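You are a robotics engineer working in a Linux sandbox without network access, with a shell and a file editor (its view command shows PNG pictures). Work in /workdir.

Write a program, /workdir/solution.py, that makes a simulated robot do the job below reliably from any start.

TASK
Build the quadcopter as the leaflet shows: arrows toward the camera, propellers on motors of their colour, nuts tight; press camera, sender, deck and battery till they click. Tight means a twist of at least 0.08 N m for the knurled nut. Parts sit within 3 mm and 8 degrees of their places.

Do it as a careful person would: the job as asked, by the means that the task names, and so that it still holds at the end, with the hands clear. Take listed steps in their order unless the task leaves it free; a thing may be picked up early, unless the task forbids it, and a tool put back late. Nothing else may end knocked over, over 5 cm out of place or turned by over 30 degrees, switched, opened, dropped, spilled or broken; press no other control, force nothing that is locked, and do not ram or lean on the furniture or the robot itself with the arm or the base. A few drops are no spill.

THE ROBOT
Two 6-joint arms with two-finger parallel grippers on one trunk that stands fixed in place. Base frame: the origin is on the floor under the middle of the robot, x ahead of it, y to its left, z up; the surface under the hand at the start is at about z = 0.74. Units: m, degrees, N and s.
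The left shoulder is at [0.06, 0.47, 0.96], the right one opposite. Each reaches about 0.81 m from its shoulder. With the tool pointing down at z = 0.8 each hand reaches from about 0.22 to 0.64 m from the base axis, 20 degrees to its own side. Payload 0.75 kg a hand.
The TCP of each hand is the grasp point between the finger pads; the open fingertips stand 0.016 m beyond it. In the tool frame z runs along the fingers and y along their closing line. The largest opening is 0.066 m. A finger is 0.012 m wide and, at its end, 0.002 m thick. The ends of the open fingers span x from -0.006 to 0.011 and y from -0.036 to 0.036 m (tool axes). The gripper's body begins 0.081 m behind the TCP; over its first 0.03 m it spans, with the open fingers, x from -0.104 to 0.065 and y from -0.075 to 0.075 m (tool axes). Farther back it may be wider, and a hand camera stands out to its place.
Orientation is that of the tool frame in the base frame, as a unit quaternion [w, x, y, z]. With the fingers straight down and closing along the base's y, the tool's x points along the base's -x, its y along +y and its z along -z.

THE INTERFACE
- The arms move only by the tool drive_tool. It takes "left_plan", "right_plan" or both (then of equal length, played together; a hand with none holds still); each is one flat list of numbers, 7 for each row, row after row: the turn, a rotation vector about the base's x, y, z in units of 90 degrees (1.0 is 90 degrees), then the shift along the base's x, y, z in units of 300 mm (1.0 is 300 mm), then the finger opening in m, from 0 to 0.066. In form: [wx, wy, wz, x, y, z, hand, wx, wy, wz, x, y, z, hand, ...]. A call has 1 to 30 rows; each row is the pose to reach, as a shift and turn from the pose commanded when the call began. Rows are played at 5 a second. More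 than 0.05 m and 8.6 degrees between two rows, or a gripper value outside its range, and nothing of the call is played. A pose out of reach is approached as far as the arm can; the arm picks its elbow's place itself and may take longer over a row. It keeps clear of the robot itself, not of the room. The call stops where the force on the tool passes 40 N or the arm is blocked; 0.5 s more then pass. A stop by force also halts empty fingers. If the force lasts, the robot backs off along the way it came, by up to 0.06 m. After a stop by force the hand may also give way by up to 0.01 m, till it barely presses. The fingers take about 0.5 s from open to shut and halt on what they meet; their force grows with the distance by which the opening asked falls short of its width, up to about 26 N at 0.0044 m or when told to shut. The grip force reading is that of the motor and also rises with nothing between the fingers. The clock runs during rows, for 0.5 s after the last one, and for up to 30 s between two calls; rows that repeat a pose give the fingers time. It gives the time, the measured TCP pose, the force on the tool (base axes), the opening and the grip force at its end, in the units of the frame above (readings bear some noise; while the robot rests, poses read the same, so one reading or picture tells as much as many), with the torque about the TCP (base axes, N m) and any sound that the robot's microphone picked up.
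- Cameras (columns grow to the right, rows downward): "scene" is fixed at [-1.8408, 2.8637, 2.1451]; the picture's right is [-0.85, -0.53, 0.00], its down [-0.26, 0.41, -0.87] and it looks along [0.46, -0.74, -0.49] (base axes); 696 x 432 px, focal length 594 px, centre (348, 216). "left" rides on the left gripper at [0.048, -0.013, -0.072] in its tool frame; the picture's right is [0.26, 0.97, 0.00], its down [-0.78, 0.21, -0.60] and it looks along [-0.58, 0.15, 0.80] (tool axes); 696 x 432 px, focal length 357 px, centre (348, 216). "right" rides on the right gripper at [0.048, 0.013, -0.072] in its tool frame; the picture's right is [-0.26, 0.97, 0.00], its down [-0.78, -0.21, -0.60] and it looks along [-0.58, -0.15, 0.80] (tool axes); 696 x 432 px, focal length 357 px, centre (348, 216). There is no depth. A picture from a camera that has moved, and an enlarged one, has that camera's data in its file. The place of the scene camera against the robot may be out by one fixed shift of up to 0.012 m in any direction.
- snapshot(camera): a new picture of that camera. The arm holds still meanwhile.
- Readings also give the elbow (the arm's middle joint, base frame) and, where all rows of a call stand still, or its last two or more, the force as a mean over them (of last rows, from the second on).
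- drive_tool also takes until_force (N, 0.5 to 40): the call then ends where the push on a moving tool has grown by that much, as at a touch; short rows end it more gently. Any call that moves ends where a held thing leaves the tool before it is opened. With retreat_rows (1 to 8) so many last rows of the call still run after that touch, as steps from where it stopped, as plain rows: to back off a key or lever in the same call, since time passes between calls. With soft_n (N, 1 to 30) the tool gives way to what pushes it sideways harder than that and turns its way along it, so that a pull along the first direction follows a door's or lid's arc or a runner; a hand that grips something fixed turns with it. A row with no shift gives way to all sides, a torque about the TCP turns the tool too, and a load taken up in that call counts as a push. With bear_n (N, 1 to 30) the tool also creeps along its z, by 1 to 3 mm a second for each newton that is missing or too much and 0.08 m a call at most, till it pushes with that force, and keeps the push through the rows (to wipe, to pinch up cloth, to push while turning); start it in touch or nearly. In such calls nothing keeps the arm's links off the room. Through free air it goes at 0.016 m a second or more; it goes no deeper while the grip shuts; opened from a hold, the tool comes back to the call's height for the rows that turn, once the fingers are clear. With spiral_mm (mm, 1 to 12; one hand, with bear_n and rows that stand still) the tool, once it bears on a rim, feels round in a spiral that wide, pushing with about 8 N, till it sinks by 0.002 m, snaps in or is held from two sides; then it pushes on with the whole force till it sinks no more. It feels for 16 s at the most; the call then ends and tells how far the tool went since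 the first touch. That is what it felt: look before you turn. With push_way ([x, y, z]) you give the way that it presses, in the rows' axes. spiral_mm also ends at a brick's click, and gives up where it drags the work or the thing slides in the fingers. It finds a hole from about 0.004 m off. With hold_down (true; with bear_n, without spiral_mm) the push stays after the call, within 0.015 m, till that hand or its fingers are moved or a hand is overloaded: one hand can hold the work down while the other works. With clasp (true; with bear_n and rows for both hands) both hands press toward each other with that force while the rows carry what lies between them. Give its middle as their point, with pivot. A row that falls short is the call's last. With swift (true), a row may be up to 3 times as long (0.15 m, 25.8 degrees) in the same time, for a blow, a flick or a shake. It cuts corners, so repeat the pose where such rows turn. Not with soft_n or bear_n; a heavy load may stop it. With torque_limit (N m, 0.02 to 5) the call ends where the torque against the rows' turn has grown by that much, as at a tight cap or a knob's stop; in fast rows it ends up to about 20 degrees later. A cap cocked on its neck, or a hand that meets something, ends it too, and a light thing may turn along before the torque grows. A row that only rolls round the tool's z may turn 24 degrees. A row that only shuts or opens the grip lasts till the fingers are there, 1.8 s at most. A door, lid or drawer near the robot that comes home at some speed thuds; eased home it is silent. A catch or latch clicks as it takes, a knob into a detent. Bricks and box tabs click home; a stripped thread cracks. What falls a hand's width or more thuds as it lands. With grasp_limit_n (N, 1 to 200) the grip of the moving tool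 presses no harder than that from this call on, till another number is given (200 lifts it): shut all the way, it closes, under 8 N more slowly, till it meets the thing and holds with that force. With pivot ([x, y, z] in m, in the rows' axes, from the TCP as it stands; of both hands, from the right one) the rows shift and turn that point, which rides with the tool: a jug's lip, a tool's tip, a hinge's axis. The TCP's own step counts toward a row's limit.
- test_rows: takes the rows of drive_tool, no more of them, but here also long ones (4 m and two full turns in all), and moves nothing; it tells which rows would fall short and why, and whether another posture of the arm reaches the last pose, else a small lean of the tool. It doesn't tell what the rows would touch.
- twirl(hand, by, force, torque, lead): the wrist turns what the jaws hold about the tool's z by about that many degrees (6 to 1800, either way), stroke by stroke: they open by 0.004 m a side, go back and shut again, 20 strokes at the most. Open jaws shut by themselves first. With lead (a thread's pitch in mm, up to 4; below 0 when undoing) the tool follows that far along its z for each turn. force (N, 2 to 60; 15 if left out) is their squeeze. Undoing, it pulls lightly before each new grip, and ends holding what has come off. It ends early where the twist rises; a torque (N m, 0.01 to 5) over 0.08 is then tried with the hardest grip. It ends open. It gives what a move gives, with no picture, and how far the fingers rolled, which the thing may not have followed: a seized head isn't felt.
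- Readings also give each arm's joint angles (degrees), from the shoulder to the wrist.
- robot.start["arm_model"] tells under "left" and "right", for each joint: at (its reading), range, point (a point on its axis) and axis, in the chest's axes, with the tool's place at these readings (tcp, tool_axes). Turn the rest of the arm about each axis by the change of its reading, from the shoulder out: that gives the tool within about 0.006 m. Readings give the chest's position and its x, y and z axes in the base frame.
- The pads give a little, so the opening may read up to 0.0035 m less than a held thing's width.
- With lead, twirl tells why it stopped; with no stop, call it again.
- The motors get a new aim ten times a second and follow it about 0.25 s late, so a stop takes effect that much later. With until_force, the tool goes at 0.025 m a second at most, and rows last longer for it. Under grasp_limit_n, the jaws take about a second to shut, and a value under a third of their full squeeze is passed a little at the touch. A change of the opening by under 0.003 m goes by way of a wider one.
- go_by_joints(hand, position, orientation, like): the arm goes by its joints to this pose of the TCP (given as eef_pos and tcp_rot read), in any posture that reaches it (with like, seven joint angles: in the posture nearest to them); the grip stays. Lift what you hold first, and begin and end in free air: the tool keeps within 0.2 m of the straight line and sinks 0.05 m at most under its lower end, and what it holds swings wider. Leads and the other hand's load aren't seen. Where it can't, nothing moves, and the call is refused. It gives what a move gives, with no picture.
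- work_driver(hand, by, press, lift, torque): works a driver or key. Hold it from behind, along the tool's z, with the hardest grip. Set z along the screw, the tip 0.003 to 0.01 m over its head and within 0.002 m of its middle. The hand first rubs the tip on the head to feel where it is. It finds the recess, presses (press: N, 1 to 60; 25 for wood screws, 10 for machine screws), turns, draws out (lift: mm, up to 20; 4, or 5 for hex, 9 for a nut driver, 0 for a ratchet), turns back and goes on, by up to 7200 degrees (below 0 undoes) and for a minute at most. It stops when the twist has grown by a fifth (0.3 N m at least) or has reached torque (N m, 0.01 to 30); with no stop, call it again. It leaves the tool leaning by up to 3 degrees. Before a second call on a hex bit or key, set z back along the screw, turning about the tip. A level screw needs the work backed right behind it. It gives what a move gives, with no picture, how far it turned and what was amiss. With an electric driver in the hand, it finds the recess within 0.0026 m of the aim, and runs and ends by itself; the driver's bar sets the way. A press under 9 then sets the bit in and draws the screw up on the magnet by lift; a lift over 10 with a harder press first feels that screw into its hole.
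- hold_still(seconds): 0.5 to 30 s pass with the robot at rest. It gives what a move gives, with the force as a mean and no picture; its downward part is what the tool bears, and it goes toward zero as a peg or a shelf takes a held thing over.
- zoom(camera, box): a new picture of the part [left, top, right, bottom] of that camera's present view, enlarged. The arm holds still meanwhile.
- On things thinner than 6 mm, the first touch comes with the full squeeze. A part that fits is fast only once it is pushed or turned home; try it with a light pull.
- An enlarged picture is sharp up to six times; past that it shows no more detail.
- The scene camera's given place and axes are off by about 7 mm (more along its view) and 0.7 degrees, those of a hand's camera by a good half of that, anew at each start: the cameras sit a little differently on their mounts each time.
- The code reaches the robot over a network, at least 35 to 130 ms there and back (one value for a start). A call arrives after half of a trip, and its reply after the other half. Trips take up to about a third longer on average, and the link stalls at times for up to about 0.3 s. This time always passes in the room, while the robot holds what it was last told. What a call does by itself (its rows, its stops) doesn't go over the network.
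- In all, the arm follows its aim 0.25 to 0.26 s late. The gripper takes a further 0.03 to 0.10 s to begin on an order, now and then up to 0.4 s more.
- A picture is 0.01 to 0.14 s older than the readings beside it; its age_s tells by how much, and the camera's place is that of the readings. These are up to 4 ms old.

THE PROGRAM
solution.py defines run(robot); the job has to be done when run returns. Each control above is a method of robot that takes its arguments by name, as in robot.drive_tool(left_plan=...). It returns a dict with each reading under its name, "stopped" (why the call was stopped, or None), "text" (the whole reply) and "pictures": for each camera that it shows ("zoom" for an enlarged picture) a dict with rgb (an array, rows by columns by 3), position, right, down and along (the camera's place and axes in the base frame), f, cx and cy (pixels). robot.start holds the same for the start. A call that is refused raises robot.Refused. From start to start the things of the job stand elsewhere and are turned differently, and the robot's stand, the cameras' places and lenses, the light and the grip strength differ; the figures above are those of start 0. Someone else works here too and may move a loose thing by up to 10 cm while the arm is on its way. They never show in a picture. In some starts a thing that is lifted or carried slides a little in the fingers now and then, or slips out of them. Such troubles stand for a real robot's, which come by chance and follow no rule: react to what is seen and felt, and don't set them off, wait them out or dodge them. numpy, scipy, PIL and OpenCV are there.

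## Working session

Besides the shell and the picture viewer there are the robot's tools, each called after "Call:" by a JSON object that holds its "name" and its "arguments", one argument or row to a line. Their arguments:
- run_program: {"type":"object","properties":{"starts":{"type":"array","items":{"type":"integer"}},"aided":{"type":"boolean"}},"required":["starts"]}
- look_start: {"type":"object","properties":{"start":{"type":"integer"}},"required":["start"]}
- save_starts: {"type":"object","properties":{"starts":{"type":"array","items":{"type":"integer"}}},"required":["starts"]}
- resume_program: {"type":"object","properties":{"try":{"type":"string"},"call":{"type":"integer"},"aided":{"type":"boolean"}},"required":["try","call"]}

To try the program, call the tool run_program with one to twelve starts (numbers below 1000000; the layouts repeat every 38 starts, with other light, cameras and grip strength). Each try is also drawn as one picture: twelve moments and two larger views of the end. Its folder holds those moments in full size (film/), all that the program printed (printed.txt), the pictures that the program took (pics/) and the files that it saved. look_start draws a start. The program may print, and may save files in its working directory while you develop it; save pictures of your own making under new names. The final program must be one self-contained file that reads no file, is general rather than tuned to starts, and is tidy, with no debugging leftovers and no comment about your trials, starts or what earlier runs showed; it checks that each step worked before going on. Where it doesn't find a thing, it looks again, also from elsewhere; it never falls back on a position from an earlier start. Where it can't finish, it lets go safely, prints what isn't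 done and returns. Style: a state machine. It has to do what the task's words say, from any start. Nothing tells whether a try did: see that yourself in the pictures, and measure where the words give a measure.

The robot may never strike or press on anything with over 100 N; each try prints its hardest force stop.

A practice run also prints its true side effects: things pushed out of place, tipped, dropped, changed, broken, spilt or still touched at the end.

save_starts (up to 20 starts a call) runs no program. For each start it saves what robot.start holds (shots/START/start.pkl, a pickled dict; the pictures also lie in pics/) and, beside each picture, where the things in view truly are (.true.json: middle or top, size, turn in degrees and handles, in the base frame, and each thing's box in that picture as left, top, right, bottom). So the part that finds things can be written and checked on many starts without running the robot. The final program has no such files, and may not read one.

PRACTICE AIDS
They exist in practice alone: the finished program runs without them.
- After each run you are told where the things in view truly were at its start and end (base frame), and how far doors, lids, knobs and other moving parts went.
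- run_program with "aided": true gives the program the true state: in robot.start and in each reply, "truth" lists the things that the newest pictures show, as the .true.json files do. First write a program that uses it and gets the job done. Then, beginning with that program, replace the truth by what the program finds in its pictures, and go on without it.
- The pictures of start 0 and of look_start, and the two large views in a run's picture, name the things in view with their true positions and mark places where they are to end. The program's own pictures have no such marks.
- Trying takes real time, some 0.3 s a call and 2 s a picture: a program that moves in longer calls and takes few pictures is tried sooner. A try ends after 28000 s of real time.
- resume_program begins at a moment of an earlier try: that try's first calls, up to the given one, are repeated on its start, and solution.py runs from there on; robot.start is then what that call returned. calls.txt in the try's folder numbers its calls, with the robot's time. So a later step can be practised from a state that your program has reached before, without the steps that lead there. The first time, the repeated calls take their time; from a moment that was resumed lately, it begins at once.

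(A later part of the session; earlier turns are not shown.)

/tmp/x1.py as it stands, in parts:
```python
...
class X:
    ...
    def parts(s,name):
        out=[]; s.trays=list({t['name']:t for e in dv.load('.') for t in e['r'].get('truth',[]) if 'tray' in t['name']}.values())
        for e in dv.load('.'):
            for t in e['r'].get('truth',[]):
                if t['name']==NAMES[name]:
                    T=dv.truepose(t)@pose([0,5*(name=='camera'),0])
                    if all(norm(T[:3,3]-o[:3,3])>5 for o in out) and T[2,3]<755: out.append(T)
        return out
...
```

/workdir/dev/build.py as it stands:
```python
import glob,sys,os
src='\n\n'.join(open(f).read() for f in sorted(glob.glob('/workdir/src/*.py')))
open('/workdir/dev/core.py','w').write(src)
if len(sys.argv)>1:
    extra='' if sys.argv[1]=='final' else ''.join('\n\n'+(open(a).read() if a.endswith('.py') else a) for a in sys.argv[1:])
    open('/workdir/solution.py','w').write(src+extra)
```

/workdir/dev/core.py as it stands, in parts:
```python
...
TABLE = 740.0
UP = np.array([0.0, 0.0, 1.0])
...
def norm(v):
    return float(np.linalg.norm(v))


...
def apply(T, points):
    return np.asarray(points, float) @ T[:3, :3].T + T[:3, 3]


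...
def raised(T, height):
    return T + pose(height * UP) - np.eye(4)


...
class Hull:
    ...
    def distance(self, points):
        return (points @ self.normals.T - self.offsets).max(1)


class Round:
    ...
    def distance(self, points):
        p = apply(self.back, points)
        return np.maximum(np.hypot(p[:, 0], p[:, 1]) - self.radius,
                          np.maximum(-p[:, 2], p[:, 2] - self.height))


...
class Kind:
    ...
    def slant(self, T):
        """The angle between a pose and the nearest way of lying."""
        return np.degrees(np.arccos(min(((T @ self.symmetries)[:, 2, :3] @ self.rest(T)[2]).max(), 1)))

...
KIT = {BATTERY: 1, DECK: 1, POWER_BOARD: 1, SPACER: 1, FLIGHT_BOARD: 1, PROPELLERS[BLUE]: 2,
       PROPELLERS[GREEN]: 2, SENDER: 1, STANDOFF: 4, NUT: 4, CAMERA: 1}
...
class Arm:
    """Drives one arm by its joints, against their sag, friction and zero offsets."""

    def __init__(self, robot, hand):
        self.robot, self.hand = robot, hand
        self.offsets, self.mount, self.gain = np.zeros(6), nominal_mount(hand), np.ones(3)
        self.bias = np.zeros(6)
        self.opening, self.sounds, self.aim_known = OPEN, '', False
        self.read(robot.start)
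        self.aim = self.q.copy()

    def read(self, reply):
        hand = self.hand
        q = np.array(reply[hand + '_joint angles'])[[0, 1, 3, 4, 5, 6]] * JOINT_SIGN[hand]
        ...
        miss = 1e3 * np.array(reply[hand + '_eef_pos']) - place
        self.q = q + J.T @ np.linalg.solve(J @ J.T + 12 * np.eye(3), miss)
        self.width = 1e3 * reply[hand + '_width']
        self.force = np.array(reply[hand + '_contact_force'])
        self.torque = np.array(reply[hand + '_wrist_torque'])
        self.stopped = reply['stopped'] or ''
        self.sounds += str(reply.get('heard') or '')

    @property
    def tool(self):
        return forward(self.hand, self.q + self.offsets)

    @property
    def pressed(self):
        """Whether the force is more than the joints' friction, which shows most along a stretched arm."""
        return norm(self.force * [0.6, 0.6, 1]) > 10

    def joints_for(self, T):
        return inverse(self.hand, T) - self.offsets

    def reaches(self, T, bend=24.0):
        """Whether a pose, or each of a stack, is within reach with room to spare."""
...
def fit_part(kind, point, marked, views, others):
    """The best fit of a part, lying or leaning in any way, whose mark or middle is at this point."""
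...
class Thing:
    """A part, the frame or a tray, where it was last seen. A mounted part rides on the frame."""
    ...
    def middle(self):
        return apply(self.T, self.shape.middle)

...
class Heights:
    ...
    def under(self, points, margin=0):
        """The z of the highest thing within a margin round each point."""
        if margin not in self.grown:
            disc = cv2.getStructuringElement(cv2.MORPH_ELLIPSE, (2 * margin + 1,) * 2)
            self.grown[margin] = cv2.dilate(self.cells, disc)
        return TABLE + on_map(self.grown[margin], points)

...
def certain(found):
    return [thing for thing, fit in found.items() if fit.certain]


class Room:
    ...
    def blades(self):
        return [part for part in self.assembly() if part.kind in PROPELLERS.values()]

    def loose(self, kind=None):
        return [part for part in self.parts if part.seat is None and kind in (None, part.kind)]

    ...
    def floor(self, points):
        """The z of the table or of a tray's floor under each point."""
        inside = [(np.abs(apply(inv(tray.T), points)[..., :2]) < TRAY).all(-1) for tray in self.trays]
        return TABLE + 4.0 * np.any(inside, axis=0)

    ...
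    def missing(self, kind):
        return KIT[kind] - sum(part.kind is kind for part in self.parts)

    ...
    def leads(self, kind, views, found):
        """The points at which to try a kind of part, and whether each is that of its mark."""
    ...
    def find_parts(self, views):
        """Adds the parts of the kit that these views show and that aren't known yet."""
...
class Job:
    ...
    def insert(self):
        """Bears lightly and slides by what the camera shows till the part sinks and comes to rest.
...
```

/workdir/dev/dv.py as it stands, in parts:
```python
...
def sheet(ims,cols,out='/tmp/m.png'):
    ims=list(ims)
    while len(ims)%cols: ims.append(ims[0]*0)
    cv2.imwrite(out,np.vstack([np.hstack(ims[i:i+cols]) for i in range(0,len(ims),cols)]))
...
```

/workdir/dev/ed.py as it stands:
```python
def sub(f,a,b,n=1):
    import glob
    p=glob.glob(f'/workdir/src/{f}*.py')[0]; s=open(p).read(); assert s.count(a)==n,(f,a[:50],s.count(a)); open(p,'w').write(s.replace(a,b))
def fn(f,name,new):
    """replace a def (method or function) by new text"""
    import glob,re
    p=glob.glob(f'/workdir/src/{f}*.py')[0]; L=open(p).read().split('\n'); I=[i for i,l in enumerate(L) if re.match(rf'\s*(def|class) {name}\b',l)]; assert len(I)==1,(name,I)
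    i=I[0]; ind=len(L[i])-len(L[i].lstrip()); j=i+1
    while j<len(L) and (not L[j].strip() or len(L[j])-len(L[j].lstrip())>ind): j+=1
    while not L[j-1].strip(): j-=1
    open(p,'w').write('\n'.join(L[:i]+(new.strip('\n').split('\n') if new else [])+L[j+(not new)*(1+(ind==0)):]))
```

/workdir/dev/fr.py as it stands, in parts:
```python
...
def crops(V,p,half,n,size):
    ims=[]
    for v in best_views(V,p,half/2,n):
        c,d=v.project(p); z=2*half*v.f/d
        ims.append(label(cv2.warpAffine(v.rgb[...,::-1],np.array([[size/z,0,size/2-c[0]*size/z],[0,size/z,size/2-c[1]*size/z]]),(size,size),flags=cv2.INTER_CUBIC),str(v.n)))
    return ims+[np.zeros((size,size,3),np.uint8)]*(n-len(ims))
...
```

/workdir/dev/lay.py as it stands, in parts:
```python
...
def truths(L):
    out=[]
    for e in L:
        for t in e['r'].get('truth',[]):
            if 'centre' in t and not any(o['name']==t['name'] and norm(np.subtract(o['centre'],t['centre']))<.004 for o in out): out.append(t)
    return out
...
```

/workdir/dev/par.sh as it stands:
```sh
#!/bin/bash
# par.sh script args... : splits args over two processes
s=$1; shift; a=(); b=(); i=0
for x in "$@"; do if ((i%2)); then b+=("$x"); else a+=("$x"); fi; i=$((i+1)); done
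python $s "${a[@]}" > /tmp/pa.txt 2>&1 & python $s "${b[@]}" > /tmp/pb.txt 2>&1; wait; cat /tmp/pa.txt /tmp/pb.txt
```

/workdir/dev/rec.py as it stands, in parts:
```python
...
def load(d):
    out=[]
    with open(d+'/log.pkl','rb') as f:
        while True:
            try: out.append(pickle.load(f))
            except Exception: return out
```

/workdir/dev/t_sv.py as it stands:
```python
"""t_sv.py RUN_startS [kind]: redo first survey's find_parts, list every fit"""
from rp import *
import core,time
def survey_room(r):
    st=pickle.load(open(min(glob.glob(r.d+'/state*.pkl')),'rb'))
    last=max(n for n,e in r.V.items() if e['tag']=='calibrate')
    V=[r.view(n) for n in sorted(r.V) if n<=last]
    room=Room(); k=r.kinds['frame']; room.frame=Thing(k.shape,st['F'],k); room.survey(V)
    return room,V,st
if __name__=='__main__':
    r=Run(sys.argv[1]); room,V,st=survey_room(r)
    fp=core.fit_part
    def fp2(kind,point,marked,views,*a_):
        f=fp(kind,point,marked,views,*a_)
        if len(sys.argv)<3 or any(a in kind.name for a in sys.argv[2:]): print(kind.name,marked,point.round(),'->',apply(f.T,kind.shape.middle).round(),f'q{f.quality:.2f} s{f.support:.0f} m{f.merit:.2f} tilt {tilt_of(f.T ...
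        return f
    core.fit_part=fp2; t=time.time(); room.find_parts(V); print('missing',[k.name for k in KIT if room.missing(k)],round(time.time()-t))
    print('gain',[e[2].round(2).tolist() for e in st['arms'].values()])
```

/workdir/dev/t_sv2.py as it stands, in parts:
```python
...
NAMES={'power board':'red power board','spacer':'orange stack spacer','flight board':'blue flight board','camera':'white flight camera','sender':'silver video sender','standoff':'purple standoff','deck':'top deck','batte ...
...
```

View /tmp/m.png

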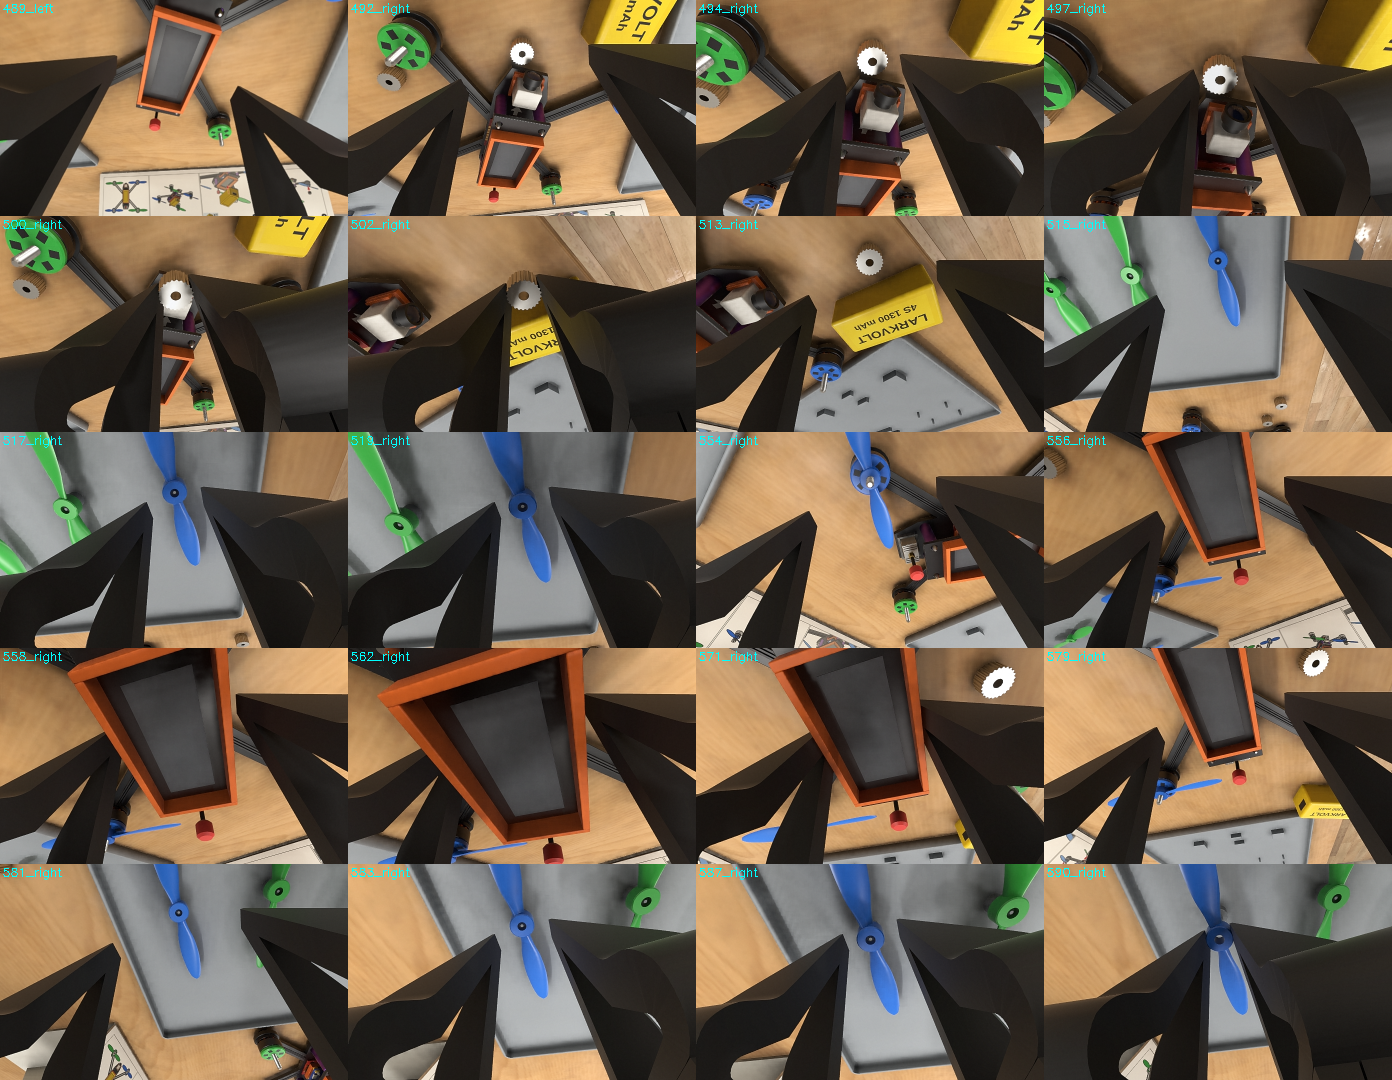

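```bash
cd /workdir/dev; cat > t_lift.py <<'E'
from rp import *
import re
for d in sorted(glob.glob('/workdir/runs/02[678]_*')+glob.glob('/workdir/runs/03[13]_*')):
    lines=open(d+'/out.txt').read().split('\n'); fr=False; ns=[]; done=0
    for l in lines:
        if l.startswith('MOVE'): fr=l.startswith('MOVE frame')
        if re.match(r'#\d+ inspect',l) and not fr: done+=1
        m=re.match(r'#(\d+) carry',l)
        if m and fr: ns.append((int(m[1]),done))
    if not ns: continue
    L={e['n']:e for e in load(d)}; out=[]
    for n,done in ns:
        e=L[n-2]; h='left' if 'left_plan' in e['kw'] else 'right'
        out.append(f"{done}:{np.round(e['r'][h+'_contact_force']).astype(int).tolist()}")
    print(d[-12:],*out)
E
python t_lift.py 2>&1 | head -45
```

```text
026_start105 0:[4, -6, -6]
/026_start55 0:[4, 4, -6] 8:[1, 1, -7] 11:[-1, 1, -8]
/026_start56 0:[4, 4, -6] 14:[2, 0, -7] 20:[1, 0, -8]
/026_start58 0:[8, -8, -6]
/026_start59 0:[2, -2, -6] 16:[7, -8, -7]
/026_start62 0:[6, -7, -6] 10:[6, -7, -7]
/026_start64 0:[11, -8, -6] 9:[0, -1, -6]
/026_start66 0:[8, 10, -6]
/026_start68 0:[7, -6, -6] 11:[3, -3, -8] 17:[1, 2, -8]
/026_start72 1:[2, 1, -6] 9:[8, 9, -6] 19:[1, 2, -7]
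/026_start73 1:[9, 7, -6] 17:[2, 3, -7]
/026_start79 1:[7, 6, -6] 18:[2, 4, -8]
027_start116 1:[0, 1, -6] 12:[1, 1, -7] 19:[0, 0, -8]
Traceback (most recent call last):
  File "/workdir/dev/t_lift.py", line 14, in <module>
    out.append(f"{done}:{np.round(e['r'][h+'_contact_force']).astype(int).tolist()}")
                                  ~~~~~~^^^^^^^^^^^^^^^^^^^^
KeyError: 'right_contact_force'
```

```bash
cd /workdir/dev; cat > /tmp/e5.py <<'E'
import sys; sys.path.insert(0,'/workdir/dev')
from ed import *
sub('e_','''    """Drives one arm by its joints, against their sag, friction and zero offsets."""

''','''    """Drives one arm by its joints, against their sag, friction and zero offsets."""

    weight = 0.0

''')
sub('e_','''        """Whether the force is more than the joints' friction, which shows most along a stretched arm."""
        return norm(self.force * [0.6, 0.6, 1]) > 10''','''        """Whether there is more force than the load's weight and the joints' friction, which shows most sideways."""
        return norm((self.force + self.weight * UP) * [0.6, 0.6, 1]) > 10''')
sub('j_','''    @property
    def dropped(self):''','''    @property
    def weight(self):
        return 5.0 if self.load and self.load is self.room.frame else 0.0

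    @property
    def dropped(self):''')
E
python /tmp/e5.py; python build.py; time ./par.sh t_sv2.py $(cd ../runs; ls -d 028_* 031_* 033_start201 033_start206) | cut -c1-230 | head -30
```

```text
028_start152 22s fits 21 MISSING [] batt65 deck56 powe41 spac76 flig35 blue70 blue67 gree62 gree59 send61 stan66 stan71 stan69 stan62 nut76 nut76 nut75 nut80 came72
028_start160 21s fits 21 MISSING [] batt58 deck45 powe42 spac57 flig32 blue67 blue63 gree69 gree68 send65 stan75 stan54 stan70 stan62 nut82 nut81 nut77 nut73 came53
028_start163 21s fits 22 MISSING [] batt58 deck60 powe40 spac74 flig36 blue71 blue67 gree68 gree66 send74 stan83 stan76 stan65 stan58 nut79 nut73 nut69 nut72 came63
028_start165 18s fits 19 MISSING [] batt53 deck46 powe41 spac70 flig35 blue76 blue67 gree72 gree67 send66 stan71 stan61 stan57 stan61 nut75 nut68 nut64 nut70 came65
028_start168 14s fits 20 MISSING [] batt69 deck56 powe45 spac77 flig35 blue75 blue76 gree73 gree71 send65 stan82 stan68 stan83 stan65 nut86 nut85 nut84 nut84 came83
028_start177 17s fits 20 MISSING [] batt64 deck61 powe45 spac73 flig34 blue79 blue79 gree68 gree66 send59 stan76 stan77 stan75 stan47 nut87 nut90 nut78 nut66 came81
031_start189 23s fits 23 MISSING [] batt55 deck51 powe38 spac59 flig33 blue72 blue76 gree76 gree69 send57 stan71 stan65 stan71 stan78 nut83 nut74 nut71 nut69 came64
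031_start191 18s fits 19 MISSING [] batt66 deck47 powe43 spac71 flig36 blue73 blue71 gree72 gree68 send66 stan70 stan60 stan72 stan67 nut86 nut84 nut82 nut72!WRONG came58
033_start201 61s fits 47 MISSING [] batt57 deck58 powe35 spac60 flig35 blue67 blue55 gree65 gree59 send62 stan78 stan72 stan58 stan46 nut74 nut75 nut66 nut63 came48
028_start153 19s fits 20 MISSING [] batt67 deck49 powe39 spac73 flig35 blue76 blue77 gree78 gree71 send56 stan71 stan58 stan57 stan63 nut78 nut75 nut73 nut62!WRONG came61
028_start161 19s fits 19 MISSING [] batt67 deck66 powe47 spac82 flig38 blue76 blue77 gree71 gree68 send67 stan83 stan82 stan83 stan79 nut83 nut85 nut78 nut73 came67
028_start164 56s fits 63 MISSING [] batt64 deck43 powe38 spac58 flig34 blue75 blue67 gree70 gree70 send54 stan66 stan78 stan73 stan58 nut88 nut82 nut76 nut74 came52
028_start167 42s fits 40 MISSING [] batt50 deck47 powe38 spac67 flig28 blue56 blue46 gree58 gree54 send54 stan68 stan66 stan64 stan68 nut83 nut77 nut69 nut66 came59
028_start175 26s fits 31 MISSING [] batt61 deck49 powe38 spac66 flig32 blue72 blue62 gree67 gree63 send58 stan62 stan62 stan73 stan62 nut80 nut59 nut52 nut60 came71
028_start189 20s fits 21 MISSING [] batt59 deck56 powe36 spac62 flig35 blue80 blue72 gree78 gree70 send60 stan69 stan71 stan71 stan76 nut74 nut72 nut69 nut65 came60
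031_start190 18s fits 20 MISSING [] batt71 deck58 powe50 spac83 flig45 blue81 blue74 gree77 gree75 send75 stan81 stan79 stan67 stan72 nut91 nut91 nut87 nut95 came81
031_start192 52s fits 45 MISSING [] batt63 deck43 powe45 spac53 flig30 blue80 blue80 gree74 gree74 send64 stan63 stan66 stan54 stan39 nut86 nut81 nut79 nut75 came65
033_start206 15s fits 20 MISSING [] batt65 deck51 powe43 spac72 flig37 blue78 blue79 gree77 gree76 send63 stan80 stan74 stan75 stan75 nut85 nut79 nut83 nut77 came83
real	5m4.117s
user	9m0.634s
sys	0m1.206s
```

```bash
cd /workdir/dev; cat > t_wrong.py <<'E'
from t_sv2 import *
from fr import crops,verbose
ims=[]
for a in sys.argv[1:]:
    r=Run(a); room,V,st=survey_room(r); tr=truths(r.log[:76]); room.find_parts(V)
    for th in room.parts:
        if [t for t in tr if t['name']==NAMES[th.kind.name] and norm(np.array(t['centre'])*1e3-th.middle)<18]: continue
        print(a,'wrong',th.kind.name,th.middle.round(),'low',apply(th.T,th.shape.corners)[:,2].min().round(1),[t['centre'] for t in tr if t['name']==NAMES[th.kind.name]],[p.middle.round() for p in room.loose(th.kind)])
        ims+=crops(V,th.middle,35,5,200)
        for t in tr:
            p=np.array(t['centre'])*1e3
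            if t['name']==NAMES[th.kind.name] and all(norm(p-x.middle)>18 for x in room.loose(th.kind)): ims+=crops(V,p,35,5,200)
if ims: sheet(ims,5)
E
python t_wrong.py 031_start191 028_start153 039_start1011 | head
```

```text
039_start1011 wrong nut [660.  16. 750.] low 741.0 [[0.637, -0.376, 0.746], [0.603, -0.074, 0.746], [0.635, -0.284, 0.746], [0.265, -0.217, 0.746]] [array([611., -65., 746.]), array([ 274., -213.,  747.]), array([ 647., -365.,  750.]), array([660.,  16., 750.])]
```

View /tmp/m.png

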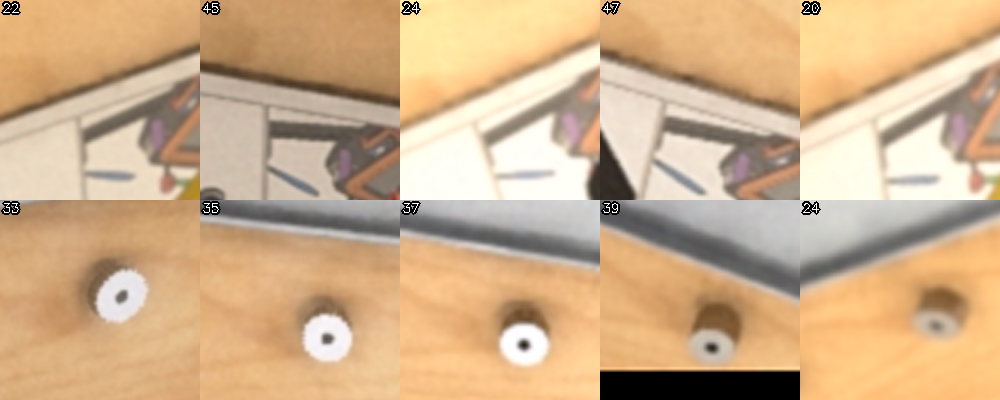

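```bash
cd /workdir/dev; cat > /tmp/e6.py <<'E'
import sys; sys.path.insert(0,'/workdir/dev')
from ed import *
fn('h_','find_parts','''
    def candidates(self, kind, views):
        """What may be a missing part of one kind, likeliest first: marked, lying flat and no decoy."""
        found, odds, heights = {}, {}, self.heights()
        for point, marked in self.leads(kind, views, found):
            over = [(t.shape, t.T) for t in [self.frame] + self.blades() if t.distance(point + 25 * UP) < 30]
            fit = fit_part(kind, point, marked, views, over if point[2] < TABLE + 22 else ())
            thing, corners = Thing(kind.shape, fit.T, kind), apply(fit.T, kind.shape.corners)
            doubts = self.doubts(thing.middle)
            fit.certain = fit.quality > kind.quality + 0.15 and fit.support > 60 and not doubts
            rests = TABLE - 10 < corners[:, 2].min() < heights.under(corners, 8).max() + 17
            same = [t for t in found if norm((t.middle - thing.middle)[:2]) < 9.5]
            if (fit.quality > kind.quality and fit.support > 25 and rests
                    and all(found[t].merit < fit.merit for t in same)
                    and all(t.distance(thing.middle) > 0.5 for t in self.parts + [self.frame] + certain(found))):
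                found[thing] = fit
                odds[thing] = fit.merit * 0.78 ** (2 * doubts + (not marked) + (kind.slant(fit.T) > 30))
                for other in same:
                    odds[thing] = max(odds[thing], odds[other])
                    del found[other]
        return sorted(found, key=odds.get, reverse=True)

    def find_parts(self, views):
        """Adds the parts of the kit that these views show and that aren't known yet."""
        for kind in filter(self.missing, KIT):
            for thing in self.candidates(kind, views)[:self.missing(kind)]:
                sunk = self.floor(thing.middle) - apply(thing.T, kind.shape.corners)[:, 2].min()
                thing.T = raised(thing.T, max(sunk, 0))
                self.parts.append(thing)
''')
E
python /tmp/e6.py; python build.py; (python t_sv2.py 033_start202 039_start1011 > /tmp/a.txt 2>&1 & python t_lost.py 0:101 > /tmp/lost.txt 2>&1; wait); head -5 /tmp/a.txt; head -20 /tmp/lost.txt; python build.py dbg.py; cp -r ../src ../old/src_040; df -h /workdir | tail -1
```

```text
033_start202 106s fits 104 MISSING [] batt50 deck35 powe37 spac55 flig31 blue73 blue72 gree68 gree67 send57 stan67 stan72 stan66 stan59 nut82 nut82 nut82 nut75 came45
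039_start1011 21s fits 32 MISSING [] batt58 deck47 powe37 spac63 flig36 blue83 blue75 gree78 gree75 send59 stan66 stan67 stan76 stan57 nut74 nut76 nut62 nut48 came72
3 nut tilt 180 away 2 seen 4 -> [(1, 0)] 1s
24 nut tilt 0 away 5 seen 4 -> [] 0s
49 nut tilt 180 away 110 seen 3 -> [(1, 0)] 0s
51 battery tilt 19 away 145 seen 1 -> [(9, 97)] 1s
68 nut tilt 180 away 1 seen 4 -> [(2, 0)] 0s
77 nut tilt 180 away 5 seen 4 -> [(4, 0)] 0s
ok 81 of 87
/dev/vda        252G   24G   58G  30% /
```

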